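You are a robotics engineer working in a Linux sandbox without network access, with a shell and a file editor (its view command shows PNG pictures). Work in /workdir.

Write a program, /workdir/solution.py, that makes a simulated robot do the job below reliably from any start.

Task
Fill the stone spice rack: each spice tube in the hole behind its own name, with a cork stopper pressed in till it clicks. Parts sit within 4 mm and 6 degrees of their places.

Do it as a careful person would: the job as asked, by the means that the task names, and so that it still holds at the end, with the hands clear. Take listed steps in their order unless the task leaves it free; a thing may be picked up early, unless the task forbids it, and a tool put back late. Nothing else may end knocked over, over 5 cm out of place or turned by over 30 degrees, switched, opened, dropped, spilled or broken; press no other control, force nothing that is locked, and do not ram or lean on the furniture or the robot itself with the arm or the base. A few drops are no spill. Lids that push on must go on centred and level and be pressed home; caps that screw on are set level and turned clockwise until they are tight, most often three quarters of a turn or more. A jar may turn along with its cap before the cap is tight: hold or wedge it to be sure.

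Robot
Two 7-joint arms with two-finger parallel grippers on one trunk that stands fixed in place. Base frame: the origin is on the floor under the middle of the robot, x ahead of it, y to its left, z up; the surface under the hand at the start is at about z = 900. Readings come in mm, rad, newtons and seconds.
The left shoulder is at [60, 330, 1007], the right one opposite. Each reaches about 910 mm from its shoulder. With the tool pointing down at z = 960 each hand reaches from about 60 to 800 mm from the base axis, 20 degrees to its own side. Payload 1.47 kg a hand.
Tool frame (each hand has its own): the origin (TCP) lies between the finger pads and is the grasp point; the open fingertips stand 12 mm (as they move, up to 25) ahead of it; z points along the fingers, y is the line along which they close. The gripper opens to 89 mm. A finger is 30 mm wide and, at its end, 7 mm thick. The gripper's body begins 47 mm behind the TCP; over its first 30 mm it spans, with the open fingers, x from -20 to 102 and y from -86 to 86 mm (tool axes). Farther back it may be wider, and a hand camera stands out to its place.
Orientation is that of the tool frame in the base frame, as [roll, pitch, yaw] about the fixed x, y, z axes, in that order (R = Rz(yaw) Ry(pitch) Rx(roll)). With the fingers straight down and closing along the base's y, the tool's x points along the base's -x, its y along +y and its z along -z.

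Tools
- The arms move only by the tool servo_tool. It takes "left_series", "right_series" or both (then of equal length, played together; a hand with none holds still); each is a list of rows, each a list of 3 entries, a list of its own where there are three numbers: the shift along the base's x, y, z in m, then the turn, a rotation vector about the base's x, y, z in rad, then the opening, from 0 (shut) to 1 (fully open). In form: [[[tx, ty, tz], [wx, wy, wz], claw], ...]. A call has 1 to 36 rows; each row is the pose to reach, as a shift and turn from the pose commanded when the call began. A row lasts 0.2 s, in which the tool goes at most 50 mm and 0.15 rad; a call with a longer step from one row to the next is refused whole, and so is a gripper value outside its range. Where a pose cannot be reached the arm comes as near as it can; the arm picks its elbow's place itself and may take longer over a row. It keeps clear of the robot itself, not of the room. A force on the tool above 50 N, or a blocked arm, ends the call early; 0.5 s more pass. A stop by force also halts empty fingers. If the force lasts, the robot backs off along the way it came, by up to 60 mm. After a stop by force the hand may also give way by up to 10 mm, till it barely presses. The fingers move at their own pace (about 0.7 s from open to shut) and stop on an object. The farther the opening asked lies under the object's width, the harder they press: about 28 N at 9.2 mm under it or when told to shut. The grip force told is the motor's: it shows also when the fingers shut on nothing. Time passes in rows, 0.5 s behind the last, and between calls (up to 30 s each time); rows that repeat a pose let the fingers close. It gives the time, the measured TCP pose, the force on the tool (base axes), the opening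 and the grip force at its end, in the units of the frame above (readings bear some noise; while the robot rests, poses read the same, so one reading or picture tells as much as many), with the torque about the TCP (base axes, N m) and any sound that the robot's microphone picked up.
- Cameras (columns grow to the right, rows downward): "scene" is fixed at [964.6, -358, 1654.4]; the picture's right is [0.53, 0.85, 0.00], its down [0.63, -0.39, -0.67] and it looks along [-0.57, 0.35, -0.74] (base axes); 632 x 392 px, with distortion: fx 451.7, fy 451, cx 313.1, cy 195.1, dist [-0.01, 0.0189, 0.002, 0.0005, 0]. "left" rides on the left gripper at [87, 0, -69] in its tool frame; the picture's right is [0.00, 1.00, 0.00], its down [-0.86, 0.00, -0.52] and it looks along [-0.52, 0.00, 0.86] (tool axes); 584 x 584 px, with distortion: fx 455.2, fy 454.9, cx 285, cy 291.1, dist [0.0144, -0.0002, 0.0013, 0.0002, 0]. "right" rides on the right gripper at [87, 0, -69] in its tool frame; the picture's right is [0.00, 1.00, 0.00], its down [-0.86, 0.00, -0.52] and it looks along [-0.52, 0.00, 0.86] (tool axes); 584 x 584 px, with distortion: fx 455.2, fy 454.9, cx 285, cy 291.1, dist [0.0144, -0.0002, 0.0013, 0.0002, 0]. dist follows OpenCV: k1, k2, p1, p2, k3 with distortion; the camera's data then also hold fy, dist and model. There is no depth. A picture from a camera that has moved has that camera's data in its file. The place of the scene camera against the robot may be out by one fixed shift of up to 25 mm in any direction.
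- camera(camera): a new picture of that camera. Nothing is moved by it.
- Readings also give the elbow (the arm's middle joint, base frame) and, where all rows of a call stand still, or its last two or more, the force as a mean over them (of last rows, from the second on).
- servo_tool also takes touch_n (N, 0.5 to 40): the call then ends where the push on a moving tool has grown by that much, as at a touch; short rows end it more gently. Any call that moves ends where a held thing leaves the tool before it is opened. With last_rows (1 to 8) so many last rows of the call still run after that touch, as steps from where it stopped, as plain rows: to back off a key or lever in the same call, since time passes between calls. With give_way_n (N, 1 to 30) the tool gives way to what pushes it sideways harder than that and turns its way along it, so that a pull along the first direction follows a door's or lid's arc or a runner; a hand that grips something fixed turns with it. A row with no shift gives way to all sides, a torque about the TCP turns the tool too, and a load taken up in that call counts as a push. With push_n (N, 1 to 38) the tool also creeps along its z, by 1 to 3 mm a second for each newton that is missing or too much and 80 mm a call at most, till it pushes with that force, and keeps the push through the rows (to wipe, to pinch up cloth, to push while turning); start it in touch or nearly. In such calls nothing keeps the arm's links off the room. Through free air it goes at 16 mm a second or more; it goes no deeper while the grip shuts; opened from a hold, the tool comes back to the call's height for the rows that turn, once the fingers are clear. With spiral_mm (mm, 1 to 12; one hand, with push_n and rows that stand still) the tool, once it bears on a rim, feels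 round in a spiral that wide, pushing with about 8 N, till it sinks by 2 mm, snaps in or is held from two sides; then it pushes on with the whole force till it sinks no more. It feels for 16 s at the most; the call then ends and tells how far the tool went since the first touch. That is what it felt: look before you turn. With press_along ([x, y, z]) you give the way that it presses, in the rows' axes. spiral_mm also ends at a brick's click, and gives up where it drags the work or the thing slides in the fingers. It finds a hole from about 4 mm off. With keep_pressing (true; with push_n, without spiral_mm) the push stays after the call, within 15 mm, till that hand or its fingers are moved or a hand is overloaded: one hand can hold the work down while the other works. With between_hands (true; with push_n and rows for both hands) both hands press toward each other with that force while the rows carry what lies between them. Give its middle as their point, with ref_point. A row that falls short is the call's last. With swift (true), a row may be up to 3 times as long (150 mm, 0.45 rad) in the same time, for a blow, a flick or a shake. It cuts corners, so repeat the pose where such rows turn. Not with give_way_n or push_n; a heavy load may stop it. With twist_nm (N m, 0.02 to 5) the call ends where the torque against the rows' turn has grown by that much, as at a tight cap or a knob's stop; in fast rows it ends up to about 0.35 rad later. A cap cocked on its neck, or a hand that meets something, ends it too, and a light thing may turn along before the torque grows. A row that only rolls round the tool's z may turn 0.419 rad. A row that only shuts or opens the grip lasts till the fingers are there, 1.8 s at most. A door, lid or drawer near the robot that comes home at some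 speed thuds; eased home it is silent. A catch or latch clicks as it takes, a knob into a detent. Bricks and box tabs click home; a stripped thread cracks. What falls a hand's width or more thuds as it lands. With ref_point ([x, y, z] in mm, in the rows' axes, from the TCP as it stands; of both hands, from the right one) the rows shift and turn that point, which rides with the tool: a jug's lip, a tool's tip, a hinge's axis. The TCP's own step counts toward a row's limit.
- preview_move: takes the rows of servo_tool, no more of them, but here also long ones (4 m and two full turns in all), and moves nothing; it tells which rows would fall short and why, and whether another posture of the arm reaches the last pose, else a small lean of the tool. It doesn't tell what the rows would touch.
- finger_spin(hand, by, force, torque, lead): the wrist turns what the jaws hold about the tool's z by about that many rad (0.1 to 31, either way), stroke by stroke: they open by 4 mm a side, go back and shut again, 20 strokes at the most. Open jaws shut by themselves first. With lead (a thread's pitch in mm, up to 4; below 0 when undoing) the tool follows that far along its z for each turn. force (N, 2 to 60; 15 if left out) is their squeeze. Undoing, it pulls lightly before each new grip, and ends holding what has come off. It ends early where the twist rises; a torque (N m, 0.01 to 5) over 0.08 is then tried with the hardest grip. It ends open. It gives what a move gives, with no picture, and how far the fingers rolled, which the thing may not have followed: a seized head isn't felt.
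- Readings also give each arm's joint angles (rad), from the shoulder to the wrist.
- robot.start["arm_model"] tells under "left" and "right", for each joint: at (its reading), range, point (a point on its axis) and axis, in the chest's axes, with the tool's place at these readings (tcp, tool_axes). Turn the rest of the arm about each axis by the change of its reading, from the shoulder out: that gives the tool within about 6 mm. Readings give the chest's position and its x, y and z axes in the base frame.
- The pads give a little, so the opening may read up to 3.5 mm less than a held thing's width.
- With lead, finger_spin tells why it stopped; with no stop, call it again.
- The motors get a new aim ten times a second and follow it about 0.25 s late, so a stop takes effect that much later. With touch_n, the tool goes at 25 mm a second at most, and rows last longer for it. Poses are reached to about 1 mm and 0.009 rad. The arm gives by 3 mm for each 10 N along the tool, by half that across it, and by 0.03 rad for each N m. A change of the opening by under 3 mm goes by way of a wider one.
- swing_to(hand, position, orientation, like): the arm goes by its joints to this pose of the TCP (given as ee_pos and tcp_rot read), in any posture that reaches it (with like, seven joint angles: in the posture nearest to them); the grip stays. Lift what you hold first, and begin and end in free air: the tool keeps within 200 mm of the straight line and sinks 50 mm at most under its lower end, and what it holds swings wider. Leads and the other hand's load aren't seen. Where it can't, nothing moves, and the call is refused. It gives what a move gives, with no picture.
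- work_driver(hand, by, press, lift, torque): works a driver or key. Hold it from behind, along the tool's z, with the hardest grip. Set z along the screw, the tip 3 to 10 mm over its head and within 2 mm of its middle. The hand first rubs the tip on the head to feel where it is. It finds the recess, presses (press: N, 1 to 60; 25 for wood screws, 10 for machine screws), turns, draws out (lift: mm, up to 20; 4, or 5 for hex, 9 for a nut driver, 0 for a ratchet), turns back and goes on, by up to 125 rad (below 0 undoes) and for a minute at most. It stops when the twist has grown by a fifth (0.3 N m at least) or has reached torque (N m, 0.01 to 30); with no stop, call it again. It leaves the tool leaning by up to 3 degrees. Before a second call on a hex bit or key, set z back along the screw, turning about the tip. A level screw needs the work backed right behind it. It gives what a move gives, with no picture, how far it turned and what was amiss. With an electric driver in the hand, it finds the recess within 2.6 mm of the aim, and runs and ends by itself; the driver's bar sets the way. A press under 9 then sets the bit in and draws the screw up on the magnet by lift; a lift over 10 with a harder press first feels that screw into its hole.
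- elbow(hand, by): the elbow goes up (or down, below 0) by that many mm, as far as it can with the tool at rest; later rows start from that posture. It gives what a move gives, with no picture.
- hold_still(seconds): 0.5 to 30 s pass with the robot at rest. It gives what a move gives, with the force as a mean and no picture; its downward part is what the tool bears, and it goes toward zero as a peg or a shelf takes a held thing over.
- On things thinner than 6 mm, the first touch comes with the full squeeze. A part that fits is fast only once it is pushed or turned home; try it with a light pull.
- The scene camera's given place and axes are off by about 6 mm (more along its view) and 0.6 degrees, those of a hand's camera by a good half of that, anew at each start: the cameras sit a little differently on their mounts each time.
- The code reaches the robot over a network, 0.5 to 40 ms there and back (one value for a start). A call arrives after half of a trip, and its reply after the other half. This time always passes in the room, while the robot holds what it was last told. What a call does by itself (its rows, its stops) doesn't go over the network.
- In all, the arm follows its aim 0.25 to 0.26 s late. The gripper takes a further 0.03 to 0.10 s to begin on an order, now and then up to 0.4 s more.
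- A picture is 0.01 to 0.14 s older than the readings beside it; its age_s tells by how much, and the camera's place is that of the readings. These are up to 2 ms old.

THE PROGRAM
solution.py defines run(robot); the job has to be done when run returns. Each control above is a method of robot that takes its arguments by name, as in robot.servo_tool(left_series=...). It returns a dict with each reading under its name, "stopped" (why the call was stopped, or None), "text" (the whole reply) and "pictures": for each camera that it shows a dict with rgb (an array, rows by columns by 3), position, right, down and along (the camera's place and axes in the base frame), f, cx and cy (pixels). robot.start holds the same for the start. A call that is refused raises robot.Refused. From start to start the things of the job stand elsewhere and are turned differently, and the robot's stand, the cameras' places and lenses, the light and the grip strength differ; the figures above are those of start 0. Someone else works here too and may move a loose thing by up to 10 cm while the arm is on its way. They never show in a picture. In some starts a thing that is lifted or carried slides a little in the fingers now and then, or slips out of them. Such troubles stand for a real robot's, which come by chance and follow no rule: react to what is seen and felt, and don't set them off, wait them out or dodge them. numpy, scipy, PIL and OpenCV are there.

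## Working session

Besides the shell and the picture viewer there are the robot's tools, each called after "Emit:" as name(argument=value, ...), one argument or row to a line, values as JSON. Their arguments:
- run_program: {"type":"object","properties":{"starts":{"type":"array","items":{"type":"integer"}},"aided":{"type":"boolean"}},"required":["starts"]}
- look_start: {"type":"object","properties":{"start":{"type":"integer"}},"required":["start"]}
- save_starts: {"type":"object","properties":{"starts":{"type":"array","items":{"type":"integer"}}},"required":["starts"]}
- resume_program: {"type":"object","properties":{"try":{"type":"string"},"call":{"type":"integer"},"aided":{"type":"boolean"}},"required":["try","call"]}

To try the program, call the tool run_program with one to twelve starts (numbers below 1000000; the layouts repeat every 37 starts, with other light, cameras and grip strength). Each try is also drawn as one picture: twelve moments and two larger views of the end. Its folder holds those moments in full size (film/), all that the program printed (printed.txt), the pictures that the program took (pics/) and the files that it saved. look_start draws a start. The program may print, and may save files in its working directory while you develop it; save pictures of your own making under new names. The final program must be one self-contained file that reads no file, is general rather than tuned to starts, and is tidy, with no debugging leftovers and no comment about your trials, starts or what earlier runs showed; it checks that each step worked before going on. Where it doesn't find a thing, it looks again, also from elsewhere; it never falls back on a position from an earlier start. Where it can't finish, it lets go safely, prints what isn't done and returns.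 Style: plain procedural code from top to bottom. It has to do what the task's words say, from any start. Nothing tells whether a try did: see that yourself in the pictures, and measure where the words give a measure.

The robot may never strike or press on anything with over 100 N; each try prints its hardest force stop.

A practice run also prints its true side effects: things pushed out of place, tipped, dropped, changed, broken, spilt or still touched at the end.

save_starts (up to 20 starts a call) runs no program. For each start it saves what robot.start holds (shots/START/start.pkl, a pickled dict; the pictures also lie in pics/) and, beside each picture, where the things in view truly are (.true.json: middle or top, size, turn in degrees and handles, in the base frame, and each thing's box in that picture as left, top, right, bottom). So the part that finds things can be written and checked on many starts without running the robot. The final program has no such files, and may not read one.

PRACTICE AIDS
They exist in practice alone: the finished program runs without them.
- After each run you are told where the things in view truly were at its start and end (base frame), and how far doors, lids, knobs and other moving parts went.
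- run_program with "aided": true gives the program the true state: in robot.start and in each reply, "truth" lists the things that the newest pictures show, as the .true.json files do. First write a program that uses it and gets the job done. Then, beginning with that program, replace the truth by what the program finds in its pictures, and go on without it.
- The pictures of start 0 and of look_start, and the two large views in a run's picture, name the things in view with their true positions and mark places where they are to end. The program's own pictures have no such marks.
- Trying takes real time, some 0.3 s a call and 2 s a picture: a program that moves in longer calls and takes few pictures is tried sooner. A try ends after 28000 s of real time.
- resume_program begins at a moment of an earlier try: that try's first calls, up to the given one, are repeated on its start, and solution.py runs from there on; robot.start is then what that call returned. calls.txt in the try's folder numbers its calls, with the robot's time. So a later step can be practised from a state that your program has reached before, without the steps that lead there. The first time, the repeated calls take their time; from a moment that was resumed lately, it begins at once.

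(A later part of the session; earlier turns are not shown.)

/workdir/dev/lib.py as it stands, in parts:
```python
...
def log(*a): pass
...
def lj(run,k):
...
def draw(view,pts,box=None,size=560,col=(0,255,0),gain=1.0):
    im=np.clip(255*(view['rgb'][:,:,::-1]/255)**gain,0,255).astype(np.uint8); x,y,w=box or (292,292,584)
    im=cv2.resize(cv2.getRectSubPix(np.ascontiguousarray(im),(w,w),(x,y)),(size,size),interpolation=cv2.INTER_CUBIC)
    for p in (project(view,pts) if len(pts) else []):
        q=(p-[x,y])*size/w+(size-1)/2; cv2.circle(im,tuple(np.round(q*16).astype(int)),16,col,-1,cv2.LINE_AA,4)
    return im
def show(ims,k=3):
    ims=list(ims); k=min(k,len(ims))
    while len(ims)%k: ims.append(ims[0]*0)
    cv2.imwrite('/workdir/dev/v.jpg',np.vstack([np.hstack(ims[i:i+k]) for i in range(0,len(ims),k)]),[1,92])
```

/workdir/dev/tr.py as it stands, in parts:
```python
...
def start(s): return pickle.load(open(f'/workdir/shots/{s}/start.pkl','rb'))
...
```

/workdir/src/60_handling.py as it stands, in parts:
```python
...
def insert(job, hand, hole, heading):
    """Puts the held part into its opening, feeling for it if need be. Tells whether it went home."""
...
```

Emit:
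run_program(
  starts=[1010,522,523,524],
  aided=true,
)

```text
start 1010: the program ran to its end; ended at 1209 s after 977 calls; force stops 0; side effects: none; picture: runs/030_start1010/film.png
truly, at the start (base frame, mm): stone spice rack middle [619.0, -35.0, 919.0], turned -15.0 degrees; cinnamon tube middle [464.0, 269.0, 963.0], turned -133.0 degrees; cloves tube middle [510.0, 229.0, 963.0], turned -108.0 degrees; star anise tube middle [479.0, 315.0, 963.0], turned -83.0 degrees; cardamom tube middle [539.0, 320.0, 963.0], turned -133.0 degrees; orange peel tube middle [449.0, 223.0, 963.0], turned -108.0 degrees; allspice tube middle [525.0, 275.0, 963.0], turned -83.0 degrees; ginger tube middle [495.0, 183.0, 963.0], turned -133.0 degrees; cork stopper middle [456.0, -154.0, 913.0], turned -101.0 degrees; cork stopper middle [425.0, -303.0, 913.0], turned -68.0 degrees; cork stopper middle [485.0, -375.0, 913.0], turned -74.0 degrees; cork stopper middle [484.0, -256.0, 913.0], turned -80.0 degrees; cork stopper middle [551.0, -351.0, 913.0], turned -96.0 degrees; cork stopper middle [557.0, -231.0, 913.0], turned -57.0 degrees; cork stopper middle [627.0, -318.0, 913.0], turned 122.0 degrees; tube carrier middle [491.0, 260.0, 915.0], turned -108.0 degrees
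truly, at the end (base frame, mm): stone spice rack middle [619.0, -35.0, 919.0], turned -15.0 degrees; cinnamon tube middle [499.0, 12.0, 963.0], turned -139.0 degrees; cloves tube middle [539.0, 1.0, 963.0], turned -116.0 degrees; star anise tube middle [580.0, -8.0, 963.0], turned -165.0 degrees; cardamom tube middle [622.0, -21.0, 963.0], turned -150.0 degrees; orange peel tube middle [663.0, -33.0, 963.0], turned -175.0 degrees; allspice tube middle [705.0, -45.0, 963.0], turned -135.0 degrees; ginger tube middle [746.0, -55.0, 963.0], turned 155.0 degrees; cork stopper middle [580.0, -8.0, 1019.0], turned -121.0 degrees; cork stopper middle [539.0, 1.0, 1019.0], turned -35.0 degrees; cork stopper middle [663.0, -33.0, 1019.0], turned -66.0 degrees; cork stopper middle [622.0, -21.0, 1019.0], turned -87.0 degrees; cork stopper middle [705.0, -45.0, 1019.0], turned -84.0 degrees; cork stopper middle [746.0, -55.0, 1019.0], turned -81.0 degrees; cork stopper middle [499.0, 12.0, 1019.0], turned 134.0 degrees; tube carrier middle [491.0, 260.0, 915.0], turned -108.0 degrees
Setback: a part slipped out of the fingers
Setback: a part slipped out of the fingers
Setback: the rack could not be made out from close by
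Setback: a part slipped out of the fingers
The rack is filled and corked.

start 522: the program ran to its end; ended at 1873 s after 1470 calls; force stops 0; side effects: sr stopper2 on the floor; picture: runs/030_start522/film.png
truly, at the start (base frame, mm): stone spice rack middle [546.0, -72.0, 919.0], turned 18.0 degrees; cinnamon tube middle [414.0, 125.0, 963.0], turned -113.0 degrees; cloves tube middle [471.0, 102.0, 963.0], turned -88.0 degrees; star anise tube middle [413.0, 173.0, 963.0], turned -63.0 degrees; cardamom tube middle [468.0, 198.0, 963.0], turned -113.0 degrees; orange peel tube middle [416.0, 77.0, 963.0], turned -88.0 degrees; allspice tube middle [470.0, 150.0, 963.0], turned -63.0 degrees; ginger tube middle [473.0, 55.0, 963.0], turned -113.0 degrees; cork stopper middle [415.0, -336.0, 913.0], turned -36.0 degrees; cork stopper middle [490.0, -293.0, 913.0], turned -63.0 degrees; cork stopper middle [463.0, -499.0, 913.0], turned -65.0 degrees; cork stopper middle [408.0, -283.0, 913.0], turned -92.0 degrees; cork stopper middle [373.0, -430.0, 913.0], turned -64.0 degrees; cork stopper middle [574.0, -333.0, 913.0], turned -115.0 degrees; cork stopper middle [453.0, -401.0, 913.0], turned -111.0 degrees; tube carrier middle [442.0, 126.0, 915.0], turned -88.0 degrees
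truly, at the end (base frame, mm): stone spice rack middle [546.0, -72.0, 919.0], turned 18.0 degrees; cinnamon tube middle [418.0, -99.0, 963.0], turned -133.0 degrees; cloves tube middle [460.0, -86.0, 963.0], turned -40.0 degrees; star anise tube middle [529.0, -150.0, 937.0], turned 33.0 degrees; cardamom tube middle [543.0, -59.0, 963.0], turned -112.0 degrees; orange peel tube middle [583.0, -45.0, 963.0], turned -128.0 degrees; allspice tube middle [623.0, -33.0, 963.0], turned -107.0 degrees; ginger tube middle [664.0, -19.0, 963.0], turned -165.0 degrees; cork stopper middle [543.0, -59.0, 1019.0], turned 13.0 degrees; cork stopper middle [664.0, -19.0, 1019.0], turned -35.0 degrees; cork stopper middle [-460.0, -369.0, 13.0], turned -138.0 degrees; cork stopper middle [428.0, -223.0, 913.0], turned -138.0 degrees; cork stopper middle [373.0, -430.0, 913.0], turned -64.0 degrees; cork stopper middle [623.0, -33.0, 1019.0], turned -89.0 degrees; cork stopper middle [583.0, -45.0, 1019.0], turned -99.0 degrees; steel stock pot middle [670.0, -603.0, 976.0], turned 0.0 degrees
Setback: a part slipped out of the fingers
Setback: a part slipped out of the fingers
Setback: the right hand was held up on its way
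Setback: the right hand was held up on its way
Setback: the right hand was held up on its way
Setback: the right hand was held up on its way
Setback: a part slipped out of the fingers
Setback: a part slipped out of the fingers
Setback: a cork sat askew on its tube
Setback: a part slipped out of the fingers
Setback: the right hand was held up on its way
Setback: the right hand was held up on its way
Setback: a part slipped out of the fingers
Setback: a part slipped out of the fingers
Setback: a cork sat askew on its tube
Not done: the cinnamon tube is not corked; the cloves tube is not corked; the star anise tube is not corked

start 523: the program ran to its end; ended at 1165 s after 934 calls; force stops 0; side effects: none; picture: runs/030_start523/film.png
truly, at the start (base frame, mm): stone spice rack middle [631.0, 27.0, 919.0], turned -108.0 degrees; cinnamon tube middle [582.0, 377.0, 963.0], turned -132.0 degrees; cloves tube middle [629.0, 338.0, 963.0], turned -107.0 degrees; star anise tube middle [595.0, 423.0, 963.0], turned -82.0 degrees; cardamom tube middle [656.0, 430.0, 963.0], turned -132.0 degrees; orange peel tube middle [568.0, 331.0, 963.0], turned -107.0 degrees; allspice tube middle [642.0, 384.0, 963.0], turned -82.0 degrees; ginger tube middle [615.0, 292.0, 963.0], turned -132.0 degrees; cork stopper middle [421.0, -149.0, 913.0], turned -120.0 degrees; cork stopper middle [419.0, -286.0, 913.0], turned -163.0 degrees; cork stopper middle [520.0, -356.0, 913.0], turned -82.0 degrees; cork stopper middle [527.0, -222.0, 913.0], turned -62.0 degrees; cork stopper middle [674.0, -289.0, 913.0], turned -102.0 degrees; cork stopper middle [486.0, -46.0, 913.0], turned -92.0 degrees; cork stopper middle [637.0, -232.0, 913.0], turned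 -124.0 degrees
truly, at the end (base frame, mm): stone spice rack middle [630.0, 27.0, 919.0], turned -108.0 degrees; cinnamon tube middle [683.0, 145.0, 963.0], turned 172.0 degrees; cloves tube middle [670.0, 106.0, 963.0], turned 151.0 degrees; star anise tube middle [656.0, 65.0, 963.0], turned -177.0 degrees; cardamom tube middle [643.0, 23.0, 963.0], turned 131.0 degrees; orange peel tube middle [630.0, -19.0, 963.0], turned 114.0 degrees; allspice tube middle [617.0, -59.0, 963.0], turned 146.0 degrees; ginger tube middle [606.0, -101.0, 963.0], turned 121.0 degrees; cork stopper middle [670.0, 106.0, 1019.0], turned -152.0 degrees; cork stopper middle [617.0, -59.0, 1019.0], turned -97.0 degrees; cork stopper middle [656.0, 65.0, 1019.0], turned 0.0 degrees; cork stopper middle [630.0, -19.0, 1019.0], turned -110.0 degrees; cork stopper middle [606.0, -101.0, 1019.0], turned -25.0 degrees; cork stopper middle [683.0, 145.0, 1019.0], turned -5.0 degrees; cork stopper middle [643.0, 23.0, 1019.0], turned -57.0 degrees; tube carrier middle [608.0, 369.0, 915.0], turned -107.0 degrees
Setback: a part slipped out of the fingers
Setback: a cork sat askew on its tube
Setback: the fingers did not close on the part
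Setback: a part slipped out of the fingers
Setback: a cork sat askew on its tube
Setback: a part slipped out of the fingers
The rack is filled and corked.

start 524: the program ran to its end; ended at 2019 s after 1730 calls; force stops 0; side effects: none; picture: runs/030_start524/film.png
truly, at the start (base frame, mm): stone spice rack middle [595.0, -76.0, 919.0], turned -138.0 degrees; cinnamon tube middle [590.0, 224.0, 963.0], turned -111.0 degrees; cloves tube middle [648.0, 204.0, 963.0], turned -86.0 degrees; star anise tube middle [587.0, 272.0, 963.0], turned -61.0 degrees; cardamom tube middle [641.0, 299.0, 963.0], turned -111.0 degrees; orange peel tube middle [594.0, 176.0, 963.0], turned -86.0 degrees; allspice tube middle [645.0, 251.0, 963.0], turned -61.0 degrees; ginger tube middle [651.0, 156.0, 963.0], turned -111.0 degrees; cork stopper middle [416.0, -173.0, 913.0], turned -97.0 degrees; cork stopper middle [422.0, -263.0, 913.0], turned -105.0 degrees; cork stopper middle [477.0, -401.0, 913.0], turned -81.0 degrees; cork stopper middle [545.0, -249.0, 913.0], turned -80.0 degrees; cork stopper middle [449.0, -314.0, 913.0], turned -9.0 degrees; cork stopper middle [637.0, -274.0, 913.0], turned -78.0 degrees; cork stopper middle [508.0, -329.0, 913.0], turned -89.0 degrees; tube carrier middle [618.0, 226.0, 915.0], turned -86.0 degrees
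truly, at the end (base frame, mm): stone spice rack middle [595.0, -76.0, 919.0], turned -138.0 degrees; cinnamon tube middle [700.0, -1.0, 963.0], turned -143.0 degrees; cloves tube middle [668.0, -29.0, 963.0], turned 22.0 degrees; star anise tube middle [637.0, -57.0, 963.0], turned -29.0 degrees; cardamom tube middle [606.0, -87.0, 963.0], turned -31.0 degrees; orange peel tube middle [572.0, -115.0, 963.0], turned -44.0 degrees; allspice tube middle [537.0, -95.0, 951.0], turned 12.0 degrees; ginger tube middle [510.0, -174.0, 963.0], turned -110.0 degrees; cork stopper middle [572.0, -115.0, 1019.0], turned -105.0 degrees; cork stopper middle [422.0, -263.0, 913.0], turned -105.0 degrees; cork stopper middle [637.0, -57.0, 1019.0], turned -45.0 degrees; cork stopper middle [606.0, -87.0, 1019.0], turned -84.0 degrees; cork stopper middle [510.0, -174.0, 1019.0], turned -13.0 degrees; cork stopper middle [700.0, -1.0, 1019.0], turned -58.0 degrees; cork stopper middle [668.0, -29.0, 1019.0], turned -57.0 degrees; tube carrier middle [618.0, 226.0, 915.0], turned -86.0 degrees
Setback: a part slipped out of the fingers
Setback: a part slipped out of the fingers
Setback: a part slipped out of the fingers
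Setback: a cork sat askew on its tube
Setback: a tube is not in its hole
Setback: the rack could not be made out from close by
Setback: the rack could not be made out from close by
Setback: a part is missing
Not done: the allspice tube is not in the rack
```

```bash
cd /workdir; for s in 522 524; do echo == $s; grep -n -E "SETBACK|LETGO|DEV_LEAN|FALLEN|^plan |^lower|^spiral|feel_for_cork" runs/030_start$s/log.txt | cut -c1-130 | awk '{printf "%s%s", ($0 ~ /lower|spiral/ ? " " : "\n"), ($0 ~ /lower|spiral/ ? substr($0,index($0,":")+1) : $0)}' | sed 's/lower /L/g; s/spiral /S/g' | head -75; done
```

```text
== 522

200:plan [0.47, 0.44, 1.57, 'ginger', 'right', None]
239:DEV_LEAN -0.086 L937.1 L937.2 L937.2 L908.1
260:plan [4.43, 0.23, 1.22, 'allspice', 'right', None]
292:DEV_LEAN 0.059 L937.1 L937.1 L907.9
311:plan [0.07, 0.44, 1.15, 'orange peel', 'right', None]
349:DEV_LEAN 0.076 L937.1 L937.0 L937.3 L937.2 L907.7
373:plan [1.42, 0.44, 0.03, 'cardamom', 'left', None]
414:DEV_LEAN -0.065 L937.0 S908.3
428:plan [0.63, 0.33, -1.08, 'star anise', 'left', None]
472:DEV_LEAN 0.034 L937.6 L937.5 L908.0
490:plan [0.01, 0.44, -0.52, 'cinnamon', 'left', None]
527:DEV_LEAN 0.078 L937.9 L937.9 L937.7 L937.8 L908.2
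552:plan [0.77, 0.33, -0.52, 'cloves', 'left', None]
586:DEV_LEAN 0.08 L937.5 L937.6 L937.7 L937.5 L908.2
610:plan [1.03, 0.44, 0.1, 'cork', 'right', None] L1005.4 L1005.4
678:plan [0.01, 0.44, -0.03, 'cork', 'right', None]
725:LETGO 12
726:SETBACK a part slipped out of the fingers
744:feel_for_cork 0.7458244385193211
754:plan [0.06, 0.44, -0.45, 'cork', 'right', None]
787:SETBACK a part slipped out of the fingers
832:FALLEN cork [ 648.71 -218.24  913.5 ] [ 0.  0. -1.] ('cork stopper', [649.0, -219.0, 913.0], -140.0, 180)
833:plan [1.4, 'right', 0.17, 0.94, -1.4, 20.5]
863:SETBACK the right hand was held up on its way
902:SETBACK the right hand was held up on its way
943:SETBACK the right hand was held up on its way
983:SETBACK the right hand was held up on its way
1015:SETBACK a part slipped out of the fingers
1067:FALLEN cork [ 460.51 -246.41  913.5 ] [ 0.  0. -1.] ('cork stopper', [461.0, -247.0, 913.0], -161.0, 180)
1068:plan [1.4, 'right', 0.17, -0.42, 1.4, 20.5] L899.5
1127:FALLEN cork [ 467.76 -226.13  913.72] [0.75 0.59 0.3 ] ('cork stopper', [468.0, -226.0, 914.0], -13.0, 73)
1128:plan [4.26, 'right', 0.66, -0.26, 1.27, 20.5] L899.3
1181:FALLEN cork [ 480.12 -219.5   913.5 ] [0. 0. 1.] ('cork stopper', [480.0, -220.0, 913.0], 14.0, 0)
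1183:plan [0.31, 0.33, -0.17, 'cork', 'right', None] L1005.3 L1004.9
1237:plan [0.49, 0.44, 1.08, 'cork', 'right', None]
1288:LETGO 16
1289:SETBACK a part slipped out of the fingers
1304:feel_for_cork 11.645824438519185
1306:plan [0.2, 0.44, -0.03, 'right'] L901.4
1330:SETBACK a cork sat askew on its tube
1377:FALLEN cork [ 487.58 -200.55  913.72] [0.46 0.84 0.3 ] ('cork stopper', [487.0, -202.0, 915.0], -27.0, 90)
1378:plan [0.27, 'right', 1.07, 0.26, 0.0, 13.5] L897.9
1434:FALLEN cork [ 498.89 -275.06  915.  ] [1.   0.05 0.  ] ('cork stopper', [499.0, -275.0, 915.0], -84.0, 90)
1435:plan [0.02, 'right', 0.05, 0.31, 0.0, 13.5] L899.8
1487:FALLEN cork [ 499.88 -279.53  915.  ] [0.98 0.18 0.  ] ('cork stopper', [500.0, -280.0, 915.0], -82.0, 90)
1488:plan [0.02, 'right', 0.18, 0.31, 0.0, 13.5] L900.4
1540:FALLEN cork [ 500.94 -279.05  915.  ] [1.   0.06 0.  ] ('cork stopper', [501.0, -280.0, 915.0], -86.0, 90)
1541:plan [0.02, 'right', 0.06, 0.31, 0.0, 13.5] L899.1
1594:FALLEN cork [ 500.04 -279.1   915.  ] [1.   0.06 0.  ] ('cork stopper', [500.0, -279.0, 915.0], -84.0, 90)
1595:plan [0.02, 'right', 0.06, 0.31, 0.0, 13.5] L899.3
1648:FALLEN cork [ 502.59 -279.51  913.72] [0.95 0.11 0.3 ] ('cork stopper', [501.0, -279.0, 915.0], -86.0, 90)
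1650:plan [0.68, 0.33, -0.87, 'cork', 'right', None] L1005.1 L1005.0
1708:plan [0.52, 0.33, 0.87, 'cork', 'right', None]
1737:SETBACK a part slipped out of the fingers
1778:FALLEN cork [ 501.69 -278.88  915.  ] [1.   0.08 0.  ] ('cork stopper', [501.0, -279.0, 915.0], -86.0, 90)
1779:plan [0.01, 'right', 0.08, 0.31, 0.0, 13.5] L899.8
1827:FALLEN cork [ 501.8  -210.05  913.72] [0.94 0.18 0.3 ] ('cork stopper', [500.0, -211.0, 915.0], -76.0, 90)
1828:plan [1.27, 'right', 0.18, -0.26, 1.27, 20.5]
1836:SETBACK the right hand was held up on its way
1881:FALLEN cork [ 501.72 -209.89  913.72] [0.94 0.18 0.3 ] ('cork stopper', [500.0, -211.0, 915.0], -76.0, 90)
1882:plan [4.27, 'right', 0.19, -0.26, 1.27, 20.5]
1890:SETBACK the right hand was held up on its way
1936:FALLEN cork [ 500.07 -210.18  915.  ] [0.96 0.26 0.  ] ('cork stopper', [500.0, -211.0, 915.0], -76.0, 90)
1937:plan [5.7, 'right', 0.27, 0.31, 0.0, 13.5] L898.8
1985:FALLEN cork [ 489.9  -270.71  915.  ] [0.99 0.12 0.  ] ('cork stopper', [490.0, -271.0, 915.0], -83.0, 90)
1986:plan [0.01, 'right', 0.12, 0.31, 0.0, 13.5] L900.2
2034:FALLEN cork [ 490.39 -269.48  915.  ] [1.   0.07 0.  ] ('cork stopper', [490.0, -270.0, 915.0], -84.0, 90)
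2035:plan [0.02, 'right', 0.07, 0.31, 0.0, 13.5]
2048:SETBACK a part slipped out of the fingers
2106:FALLEN cork [ 504.34 -163.75  913.5 ] [ 0.  0. -1.] ('cork stopper', [504.0, -164.0, 913.0], -41.0, 180)
2107:plan [2.14, 'right', -1.22, -0.42, 1.4, 20.5] L899.1
2174:FALLEN cork [ 425.18 -245.33  913.72] [0.53 0.8  0.3 ] ('cork stopper', [425.0, -245.0, 914.0], -147.0, 73)
2175:plan [1.39, 'right', 0.99, -0.26, 1.27, 20.5] L899.4
2231:FALLEN cork [ 430.07 -230.7   913.5 ] [0. 0. 1.] ('cork stopper', [430.0, -231.0, 913.0], -127.0, 0)
== 524

182:plan [5.85, 0.96, 0.1, 'cinnamon', 'left', None]
217:DEV_LEAN -0.086 L936.7 S907.8
233:plan [2.67, 0.44, -1.5, 'cloves', 'left', None]
273:DEV_LEAN 0.05 L937.8 L937.6 L908.4
291:plan [1.51, 0.54, -0.1, 'star anise', 'left', None]
329:DEV_LEAN -0.033 L935.3 S907.9
343:plan [2.15, 0.44, -1.01, 'cardamom', 'left', None]
387:DEV_LEAN -0.076 L937.2 L908.2
402:plan [1.7, 0.44, -0.31, 'orange peel', 'left', None]
437:DEV_LEAN -0.098 L936.8 S907.9
451:plan [1.89, 0.44, -0.1, 'allspice', 'left', None]
488:DEV_LEAN 0.057 L937.6 L937.6 L908.0
506:plan [1.33, 0.65, 0.66, 'ginger', 'right', None]
552:DEV_LEAN 0.069 L937.6 L937.9 L935.1 S908.2
574:plan [0.04, 0.54, 0.1, 'cork', 'right', None] L1005.6 L1005.6
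632:plan [0.01, 0.44, 0.03, 'cork', 'right', None]
681:LETGO 12
682:SETBACK a part slipped out of the fingers
700:feel_for_cork 0.24582443851932112
710:plan [0.01, 0.44, -0.17, 'cork', 'right', None] L1004.8 L1004.7
772:plan [0.12, 0.44, 0.59, 'cork', 'right', None]
817:LETGO 16
818:SETBACK a part slipped out of the fingers
834:feel_for_cork 0.7458244385193211
844:plan [0.19, 0.33, 0.59, 'cork', 'right', None] L1005.0 L1005.0
902:plan [0.33, 0.44, -0.59, 'cork', 'right', None]
949:LETGO 20
950:SETBACK a part slipped out of the fingers
967:feel_for_cork 11.945824438519367
969:plan [0.27, 0.44, 0.94, 'right'] L902.5
987:SETBACK a cork sat askew on its tube
1027:FALLEN cork [561.46  47.36 913.5 ] [0. 0. 1.] ('cork stopper', [562.0, 47.0, 913.0], 34.0, 0)
1029:plan [0.45, 0.44, 0.1, 'cork', 'right', None] L998.4 L997.8 L993.0 L991.0 L998.7 L998.9 L992.5 L991.2 L998.1 L998.5 L992.5 L991.2 L899.8
1189:SETBACK a tube is not in its hole
1614:plan [0.02, 0.44, -0.59, 'cork', 'left', None]
1711:SETBACK the rack could not be made out from close by L900.0
2163:plan [0.18, 0.44, -0.59, 'cork', 'left', None]
2260:SETBACK the rack could not be made out from close by L899.8
2731:plan [0.22, 0.44, -0.59, 'cork', 'left', None] L1005.3 L1005.2
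2787:SETBACK a part is missing
```

```bash
cd /workdir && f(){ sed -n "$2p" runs/030_start$1/log.txt | sed -E 's/ el \[.*\] q \[[^]]*\]//; s/the force on the tool changed.*/touch/' | grep -v -E "fit_resting|looks_like|find_rack|spot_" | cut -c1-170; }; f 524 950,988; echo ......; f 522 833,864; echo ......; f 522 1828,1837
```

```text
SETBACK a part slipped out of the fingers
  #607 t739.1 servo r  [ 541.8 -136.1 1139.2] [25.7 26.6] F [-0.6, -0.4, -0.2] g 0.0 
  #608 t740.0 servo r  [ 546.9 -122.2 1171.2] [25.7 27.9] F [1.0, -0.2, 0.6] g 0.0 
  #609 t741.1 servo r  [ 560.3  -92.3 1239.1] [25.6 30.9] F [-0.2, 0.2, 0.3] g 0.0 
  #610 t741.8 servo r  [ 560.1  -92.6 1239.1] [25.7 30.9] F [-0.1, 0.1, 0.0] g 0.0 
  PIC 90 right cpu 52
TRUTH rack [-0.5  -0.22] 0.5
  #612 t745.0 servo r  [ 553.8 -116.4 1166. ] [23.1 25.5] F [0.0, -0.4, 0.3] g 0.0 
  #613 t745.8 servo r  [ 551.  -130.1 1126.4] [22.4 21.6] F [0.4, -0.3, 0.2] g 0.0 
  #614 t746.8 servo r  [ 547.1 -142.6 1089.9] [21.3 19.1] F [-0.2, -0.6, -1.0] g 0.0 
  #615 t747.8 servo r {'touch_n': 4} [ 546.7 -142.7 1082.3] [20.9 19.1] F [-0.6, -0.3, 0.7] g 0.0 
  #616 t749.7 servo r {'touch_n': 3} [ 546.7 -142.8 1071.9] [20.9 19.1] F [0.6, -0.2, 1.2] g 0.0 ["stopped in row 7 (right hand): touch
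feel_for_cork 11.945824438519367
  #617 t751.2 servo r  [ 546.2 -143.1 1089.4] [20.9 19.1] F [0.7, -1.0, 0.1] g 0.0 
plan [0.27, 0.44, 0.94, 'right']
  #618 t752.4 servo r  [ 540.3 -146.7 1088.9] [40.7 22.5] F [0.2, -0.3, -0.2] g 47.1 
  #619 t753.5 servo r  [ 536.9 -150.5 1091.2] [54.2 25.1] F [0.3, -0.7, -0.2] g 47.1 
  #620 t756.1 servo r {'touch_n': 4} [ 536.2 -149.9 1045.7] [53.8 25.1] F [-0.9, -0.4, -0.1] g 47.1 
  #621 t757.2 servo r  [ 536.6 -149.8 1046.4] [53.8 25.1] F [0.1, -0.1, 0.5] g 31.6 
putting 0.0 [25. 38.]
  #622 t758.2 servo r  [ 536.2 -151.3 1088.5] [53.6 25. ] F [-0.3, 0.8, 0.3] g 31.6 
  #623 t759.1 servo r  [ 539.8 -111.  1088.9] [50.8 24.9] F [-0.3, -0.3, 0.3] g 31.6 
  #624 t759.9 servo r  [ 544.   -72.4 1088.8] [47.5 25. ] F [0.1, 1.1, 0.0] g 31.6 
  #625 t761.1 servo r  [ 551.8    7.  1089.8] [40.8 25.2] F [-0.3, -0.5, -0.8] g 31.6 
  #626 t762.1 servo r  [ 554.7   45.7 1089.6] [37.9 25. ] F [-0.1, -0.1, -0.6] g 31.6 
  #627 t766.7 servo r {'touch_n': 4} [554.5  46.  995.8] [37.9 24.7] F [-0.1, -0.2, -0.2] g 31.6 
  #628 t769.4 servo r {'touch_n': 4} [555.   46.1 948.5] [38.2 24.9] F [0.1, -0.3, 0.2] g 31.6 
  #629 t771.3 servo r {'touch_n': 3} [555.5  46.5 937.1] [38.2 24.9] F [0.4, 0.5, 0.1] g 31.6 ["stopped in row 7 (right hand): touch
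lower 902.5
  #630 t772.5 servo r  [555.5  46.5 937. ] [38.2 24.9] F [-0.3, -0.3, 0.2] g 36.0 
  #631 t774.0 servo r  [ 555.4   46.4 1046.9] [38.2 25.1] F [0.2, 1.2, 0.1] g 36.0 
  #632 t774.9 servo r  [ 555.    45.6 1088.7] [38.2 25. ] F [0.5, 0.2, -0.3] g 36.0 
SETBACK a cork sat askew on its tube
  #633 t776.0 servo r  [ 557.1   -9.2 1150.9] [33.  27.6] F [0.3, -0.6, 0.5] g 36.0 
......
plan [1.4, 'right', 0.17, 0.94, -1.4, 20.5]
  #526 t616.6 servo r  [ 667.1 -215.4 1112.5] [10.8 28.8] F [1.0, 0.0, -0.6] g 49.2 
  #527 t617.7 servo r  [ 644.5 -218.6 1095.6] [ 9.9 47.5] F [0.3, -0.7, -0.3] g 49.2 
  #528 t618.6 servo r  [ 638.2 -220.  1090. ] [ 9.8 54.1] F [-0.1, 1.3, -0.7] g 49.2 
  #529 t622.0 servo r {'touch_n': 4} [ 638.2 -220.2 1021.3] [10.4 54.2] F [0.0, -0.9, 0.3] g 49.2 
  #530 t625.3 servo r {'touch_n': 4} [ 637.7 -220.4  953.9] [10.  54.2] F [1.4, 0.1, 0.0] g 49.2 
  #531 t627.0 servo r {'touch_n': 4} [ 637.3 -220.3  928.9] [ 9.8 53.8] F [-0.1, -0.6, -0.5] g 49.2 
  #532 t628.1 servo r  [ 637.3 -220.4  928.8] [ 9.8 53.8] F [-0.6, -0.2, -1.4] g 29.3 
putting 0.0 [-26.21  14.  ]
  #533 t629.1 servo r  [ 637.  -220.6  974.1] [ 9.8 53.7] F [-0.7, 0.0, 0.2] g 29.3 
  #534 t631.1 servo r  [ 637.4 -220.5 1045. ] [ 9.9 53.9] F [0.3, 0.5, -0.2] g 29.3 
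  #535 t632.1 servo r  [ 638.2 -220.  1089.8] [10.  53.8] F [-0.5, -0.4, -0.7] g 29.3 
  #536 t633.0 servo r  [ 614.5 -219.  1089.4] [10.6 40.8] F [0.2, 0.4, -0.1] g 29.3 
  #537 t633.9 servo r  [ 614.5 -220.1 1139.4] [10.6 40.5] F [0.2, 0.8, -0.2] g 29.3 
  #538 t635.0 servo r  [ 614.  -219.  1089.3] [10.7 40.6] F [0.3, -0.7, -0.2] g 29.3 
  #539 t635.9 servo r  [ 592.4 -218.3 1090.4] [11.2 27.2] F [0.4, 0.2, 0.1] g 29.2 
  #540 t637.0 servo r  [ 592.7 -218.9 1139.7] [11.2 27.2] F [0.3, -0.5, 0.5] g 29.2 
  #541 t637.9 servo r  [ 593. -219. 1090.] [11.2 27.1] F [0.7, 0.0, 0.1] g 29.2 
  #542 t638.8 servo r  [ 568.6 -217.4 1089.9] [12.1 13.6] F [-0.1, 0.0, 0.2] g 29.2 
  #543 t639.5 servo r  [ 569.1 -216.9 1108.6] [12.3 13.9] F [0.2, 0.1, -0.9] g 29.2 ['right hand out of reach, approached as far as the arm can: row 1 (row 1: joint 6 at 
  #544 t640.4 servo r  [ 568.4 -217.4 1058.9] [12.2 14. ] F [-0.3, 0.0, -0.6] g 29.2 
  #545 t641.3 servo r  [ 559.2 -216.4 1083.7] [12.2  8.6] F [-0.1, 0.0, -0.7] g 29.2 ['right hand out of reach, approached as far as the arm can: row 1 (row 1: joint 6 at
  #546 t642.0 servo r  [ 559.2 -217.2 1087. ] [12.2  8.5] F [0.8, -0.4, -0.3] g 29.2 ['right hand out of reach, approached as far as the arm can: row 1 (row 1: joint 6 at
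  #547 t643.1 servo r  [ 559.1 -216.  1036.7] [12.3  8.4] F [-0.7, 0.0, -0.5] g 29.2 
  #548 t643.8 servo r  [ 549.9 -217.3 1057.8] [12.3  3. ] F [-0.2, 0.3, 0.0] g 29.2 ['right hand out of reach, approached as far as the arm can: row 1 (row 1: joint 6 at 
  #549 t644.5 servo r  [ 547.4 -217.1 1058.1] [12.2  2.5] F [-0.7, 0.1, 0.3] g 29.2 ['right hand out of reach, approached as far as the arm can: row 1 (row 1: joint 6, 7 
  #550 t645.3 servo r  [ 546.1 -217.  1058.3] [12.3  2.2] F [-0.3, 0.5, -0.1] g 29.2 ['right hand out of reach, approached as far as the arm can: row 1 (row 1: joint 6, 7
  #551 t646.0 servo r  [ 544.8 -216.8 1057.9] [12.3  1.8] F [0.3, -0.4, -0.2] g 29.2 ['right hand out of reach, approached as far as the arm can: row 1 (row 1: joint 6, 7
  #552 t646.7 servo r  [ 543.3 -217.6 1057.6] [12.3  1.8] F [0.1, -0.5, -0.6] g 29.2 ['right hand out of reach, approached as far as the arm can: row 1 (row 1: joint 6, 7
  #553 t647.5 servo r  [ 541.9 -217.4 1057.2] [12.7  1.3] F [0.8, 0.0, 0.3] g 29.2 ['right hand out of reach, approached as far as the arm can: row 1 (row 1: joint 6, 7 a
SETBACK the right hand was held up on its way
  #554 t648.2 servo r  [ 540.5 -217.5 1060.3] [12.6  1.4] F [-0.4, 0.0, 0.8] g 29.2 ['right hand out of reach, approached as far as the arm can: row 1 (row 1: joint 6, 7 
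......
plan [1.27, 'right', 0.18, -0.26, 1.27, 20.5]
  #1169 t1453.0 servo r  [ 531.  -202.7 1110.6] [12.6 -2.4] F [-0.5, 1.3, -1.1] g 49.2 
  #1170 t1454.2 servo r  [ 511.1 -208.7 1090.3] [ 10.8 -15.2] F [-0.6, 0.3, 0.4] g 49.2 
  #1171 t1457.5 servo r {'touch_n': 4} [ 512.9 -207.6 1022.5] [ 10.8 -15.2] F [0.2, -0.2, -0.1] g 49.2 
  #1172 t1460.8 servo r {'touch_n': 4} [ 512.6 -207.9  954.2] [ 10.5 -14.9] F [0.2, -0.3, 0.1] g 49.2 
  #1173 t1462.0 servo r {'touch_n': 4} [ 511.8 -208.4  948.5] [ 10.5 -15. ] F [-0.7, -0.1, 0.5] g 49.2 ["stopped in row 3 (right hand): touch
  #1174 t1463.2 servo r {'touch_n': 4} [ 512.3 -207.9  942.2] [ 10.5 -14.9] F [-0.5, -1.2, 1.0] g 49.2 ["stopped in row 3 (right hand): touch
  #1175 t1464.2 servo r {'touch_n': 4} [ 512.1 -208.2  942.1] [ 10.5 -14.7] F [0.1, 0.0, 0.8] g 49.2 ["stopped in row 2 (right hand): touch
SETBACK the right hand was held up on its way
  #1176 t1466.1 servo r  [ 511.7 -207.5 1014.6] [ 10.5 -15.1] F [0.4, 0.1, 0.2] g 49.2 
```

```bash
cd /workdir && python - <<'E'
import sys,re; sys.path.insert(0,'/workdir/dev')
from lib import *
def pic_after(run,line):
    L=open(f'/workdir/runs/{run}/log.txt').read().split('\n')
    return next(int(re.match(r'\s+PIC (\d+)',l).group(1)) for l in L[line:] if re.match(r'\s+PIC (\d+)',l))
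ims=[]
for run,lines in (('030_start524',(950,987)),('030_start522',(820,863,1289,1330,1765,1836))):
  for ln in lines:
    k=pic_after(run,ln); job,hand,v=lj(run,k)
    print(run,ln,k,[(t['name'][:6],t['centre'],t['tilt']) for t in job['truth'] if t['name'].endswith(('tube','stopper')) and t['tilt']>3])
    ims.append(draw(v,[],size=380))
show(ims,4)
E
```

```text
030_start524 950 90 [('cork s', [539.0, -141.0, 1026.0], 38)]
030_start524 987 91 [('allspi', [537.0, -95.0, 951.0], 90)]
030_start522 820 74 [('cork s', [649.0, -219.0, 913.0], 180)]
030_start522 863 75 [('cork s', [527.0, -235.0, 1045.0], 126)]
030_start522 1289 100 [('cork s', [547.0, -58.0, 1026.0], 40)]
030_start522 1330 101 [('cork s', [487.0, -202.0, 915.0], 90)]
030_start522 1765 132 [('cork s', [501.0, -279.0, 915.0], 90), ('cork s', [505.0, -172.0, 913.0], 180)]
030_start522 1836 136 [('cork s', [500.0, -211.0, 915.0], 90), ('cork s', [504.0, -165.0, 913.0], 180)]
```

View /workdir/dev/v.jpg

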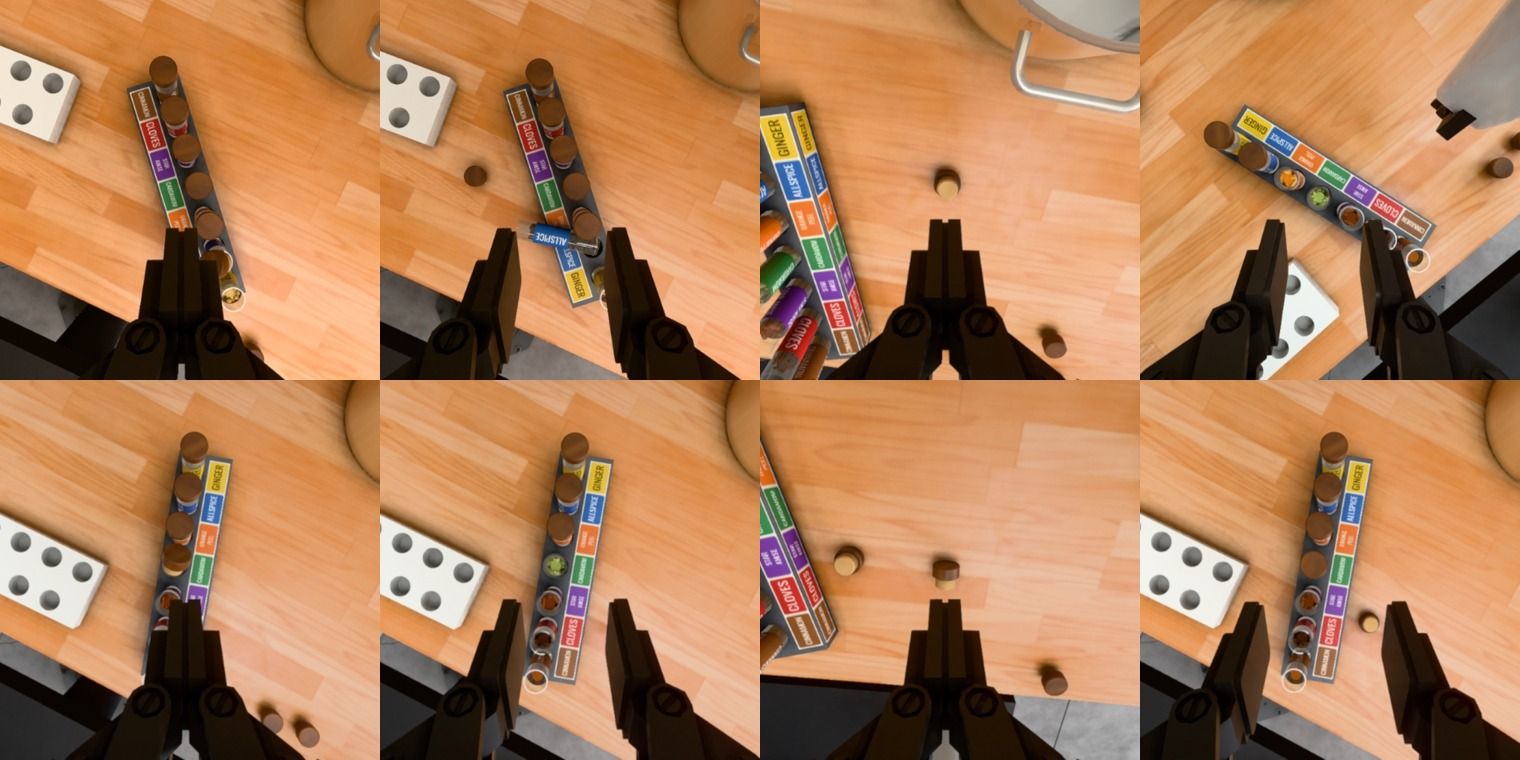

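```bash
cd /workdir && sed -n 826,862p runs/030_start522/log.txt | grep "^  #" | sed -E 's/F \[[^]]*\] g [0-9.]+//; s/\[.right hand out of reach.*/LIMIT/' | cut -c1-170; sed -n 864,1016p runs/030_start522/log.txt | grep -E "^  #[0-9]+ t[0-9.]+ [a-z]+ r|SETB" | sed -E 's/F \[[^]]*\] g [0-9.]+//; s/\[.right hand out of reach.*/LIMIT/' | cut -c1-170 | awk 'NR%4==0' | head -24; python - <<'E'
import pickle,glob
s=pickle.load(open(sorted(glob.glob('/workdir/shots/*/start.pkl'))[0],'rb'))
print([j['range'] for j in s['arm_model']['right']['joints']] if isinstance(s['arm_model']['right'],dict) and 'joints' in s['arm_model']['right'] else s['arm_model']['right'])
E
```

```text
  #526 t616.6 servo r  [ 667.1 -215.4 1112.5] [10.8 28.8]  el [ 141 -323 1293] q [-0.02  0.1   0.22  1.7  -0.04  0.84  0.02] 
  #527 t617.7 servo r  [ 644.5 -218.6 1095.6] [ 9.9 47.5]  el [  83 -320 1304] q [-0.02 -0.1   0.21  2.17  0.02  0.24  0.01] 
  #528 t618.6 servo r  [ 638.2 -220.  1090. ] [ 9.8 54.1]  el [  74 -319 1304] q [-0.01 -0.12  0.2   2.29  0.04  0.02 -0.01] 
  #529 t622.0 servo r {'touch_n': 4} [ 638.2 -220.2 1021.3] [10.4 54.2]  el [ 111 -318 1301] q [-0.29  0.    0.51  2.38  0.18 -0.19 -0.15] 
  #530 t625.3 servo r {'touch_n': 4} [ 637.7 -220.4  953.9] [10.  54.2]  el [ 163 -333 1286] q [-0.29  0.19  0.58  2.41  0.39 -0.41 -0.38] 
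  #531 t627.0 servo r {'touch_n': 4} [ 637.3 -220.3  928.9] [ 9.8 53.8]  el [ 185 -334 1278] q [-0.26  0.26  0.56  2.41  0.39 -0.48 -0.4 ] 
  #532 t628.1 servo r  [ 637.3 -220.4  928.8] [ 9.8 53.8]  el [ 185 -334 1278] q [-0.26  0.26  0.56  2.41  0.39 -0.48 -0.4 ] 
  #533 t629.1 servo r  [ 637.  -220.6  974.1] [ 9.8 53.7]  el [ 145 -323 1290] q [-0.26  0.12  0.56  2.4   0.43 -0.33 -0.39] 
  #534 t631.1 servo r  [ 637.4 -220.5 1045. ] [ 9.9 53.9]  el [ 154 -358 1289] q [-0.87  0.24  1.36  1.97  1.9  -0.42 -1.94] 
  #535 t632.1 servo r  [ 638.2 -220.  1089.8] [10.  53.8]  el [ 166 -383 1278] q [-0.94  0.36  1.52  1.81  2.   -0.6  -2.16] 
  #536 t633.0 servo r  [ 614.5 -219.  1089.4] [10.6 40.8]  el [ 217 -404 1252] q [-0.75  0.58  1.53  1.55  2.12 -0.99 -2.41] 
  #537 t633.9 servo r  [ 614.5 -220.1 1139.4] [10.6 40.5]  el [ 226 -388 1247] q [-0.64  0.61  1.53  1.33  2.12 -1.15 -2.52] 
  #538 t635.0 servo r  [ 614.  -219.  1089.3] [10.7 40.6]  el [ 215 -400 1253] q [-0.74  0.57  1.51  1.54  2.13 -0.99 -2.42] 
  #539 t635.9 servo r  [ 592.4 -218.3 1090.4] [11.2 27.2]  el [ 253 -380 1226] q [-0.5   0.71  1.44  1.25  2.17 -1.33 -2.57] 
  #540 t637.0 servo r  [ 592.7 -218.9 1139.7] [11.2 27.2]  el [ 268 -347 1219] q [-0.34  0.74  1.42  0.95  2.13 -1.51 -2.67] 
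  #541 t637.9 servo r  [ 593. -219. 1090.] [11.2 27.1]  el [ 256 -378 1223] q [-0.5   0.72  1.45  1.24  2.17 -1.34 -2.57] 
  #542 t638.8 servo r  [ 568.6 -217.4 1089.9] [12.1 13.6]  el [ 293 -335 1196] q [-0.24  0.84  1.37  0.89  2.16 -1.66 -2.69] 
  #543 t639.5 servo r  [ 569.1 -216.9 1108.6] [12.3 13.9]  el [ 285 -300 1197] q [-0.03  0.74  0.84  0.66  2.52 -1.65 -2.9 ] LIMIT
  #544 t640.4 servo r  [ 568.4 -217.4 1058.9] [12.2 14. ]  el [ 264 -329 1229] q [-0.2   0.63  0.87  1.05  2.59 -1.41 -2.82] 
  #545 t641.3 servo r  [ 559.2 -216.4 1083.7] [12.2  8.6]  el [ 289 -294 1194] q [ 0.    0.75  0.69  0.7   2.65 -1.65 -2.92] LIMIT
  #546 t642.0 servo r  [ 559.2 -217.2 1087. ] [12.2  8.5]  el [ 292 -285 1194] q [ 0.09  0.74  0.44  0.65  2.83 -1.65 -3.  ] LIMIT
  #547 t643.1 servo r  [ 559.1 -216.  1036.7] [12.3  8.4]  el [ 270 -317 1215] q [-0.07  0.64  0.63  1.02  2.75 -1.44 -2.9 ] 
  #548 t643.8 servo r  [ 549.9 -217.3 1057.8] [12.3  3. ]  el [ 292 -295 1189] q [ 0.02  0.77  0.62  0.74  2.7  -1.67 -2.93] LIMIT
  #549 t644.5 servo r  [ 547.4 -217.1 1058.1] [12.2  2.5]  el [ 289 -284 1187] q [ 0.15  0.74  0.23  0.72  2.97 -1.65 -3.05] LIMIT
  #550 t645.3 servo r  [ 546.1 -217.  1058.3] [12.3  2.2]  el [ 291 -283 1191] q [ 0.14  0.74  0.24  0.73  2.98 -1.65 -3.05] LIMIT
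  #551 t646.0 servo r  [ 544.8 -216.8 1057.9] [12.3  1.8]  el [ 291 -282 1189] q [ 0.15  0.74  0.24  0.72  2.98 -1.66 -3.05] LIMIT
  #552 t646.7 servo r  [ 543.3 -217.6 1057.6] [12.3  1.8]  el [ 289 -284 1194] q [ 0.14  0.72  0.24  0.75  2.98 -1.65 -3.05] LIMIT
  #553 t647.5 servo r  [ 541.9 -217.4 1057.2] [12.7  1.3]  el [ 289 -284 1194] q [ 0.14  0.72  0.25  0.75  2.98 -1.66 -3.06] LIMIT
  #557 t650.4 servo r  [ 534.5 -229.7 1064.7] [11.7  0.7]  el [ 279 -291 1202] q [ 0.11  0.68  0.25  0.8   2.98 -1.66 -3.06] LIMIT
  #580 t668.8 servo r  [ 528.4 -233.4 1067.6] [10.7  0.1]  el [ 279 -296 1209] q [ 0.09  0.66  0.26  0.84  2.98 -1.66 -3.04] LIMIT
  #584 t671.7 servo r  [ 525.6 -234.  1068.3] [9.8 0. ]  el [ 274 -296 1208] q [ 0.13  0.64  0.16  0.87  3.05 -1.65 -3.06] LIMIT
  #587 t673.8 servo r  [ 521.4 -241.5 1074.5] [ 9.3 -0.1]  el [ 268 -294 1217] q [ 0.12  0.61  0.16  0.88  3.05 -1.65 -3.06] LIMIT
  #610 t694.0 servo r  [ 517.  -246.  1080.4] [8.8 0.1]  el [ 263 -301 1225] q [ 0.1   0.58  0.18  0.91  3.05 -1.65 -3.06] LIMIT
  #614 t697.2 servo r  [ 512.  -243.6 1051.3] [-2.6 -5. ]  el [ 272 -304 1216] q [ 0.07  0.63  0.22  0.95  3.05 -1.65 -2.85] LIMIT
SETBACK the right hand was held up on its way
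  #621 t702.2 servo r  [ 508.9 -247.1 1055.4] [-3.1 -5. ]  el [ 269 -308 1217] q [ 0.06  0.61  0.22  0.97  3.06 -1.65 -2.85] LIMIT
  #644 t722.7 servo r  [ 505.4 -249.2 1060.8] [-2.6 -5. ]  el [ 266 -307 1221] q [ 0.05  0.6   0.23  0.98  3.05 -1.66 -2.86] LIMIT
  #648 t725.6 servo r  [ 500.5 -248.4 1064.1] [-1.1 -5. ]  el [ 261 -306 1226] q [ 0.05  0.58  0.24  1.    3.05 -1.66 -2.88] LIMIT
  #651 t727.7 servo r  [ 498.7 -249.6 1067.7] [-0.6 -4.7]  el [ 258 -308 1229] q [ 0.05  0.56  0.24  1.01  3.04 -1.66 -2.88] LIMIT
SETBACK a part slipped out of the fingers
{'at': [1.04283, -0.35936, -0.35727, 1.81654, -0.12462, 1.6626, -2.44625], 'range': [[-3.05433, 3.05433], [-2.02458, 2.05949], [-3.05433, 3.05433], [-0.05236, 3.15905], [-3.05433, 3.05433], [-1.65806, 3.10669], [-3.05433, 3.05433]], 'point': [[60.0, -330.0, 0.0], [60.0, -330.0, 0.0], [8.1, -419.0, 274.3], [47.2, -388.5, 291.6], [309.7, -181.9, 399.6], [309.7, -181.9, 399.6], [368.2, -133.2, 302.6]], 'axis': [[0.0, 0.0, 1.0], [-0.8639, 0.5037, 0.0], [-0.1771, -0.3038, 0.9361], [-0.6444, 0.7547, 0.123], [0.7646, 0.6379, 0.0918], [-0.6406, 0.7679, -0.0007], [0.0006, -0.0004, -1.0]], 'slides': [False, False, False, False, False, False, False], 'tcp': [368.3, -133.3, 152.8], 'tool_axes': [[-1.0, 0.0002, -0.0006], [0.0002, 1.0, -0.0004], [0.0006, -0.0004, -1.0]]}
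```

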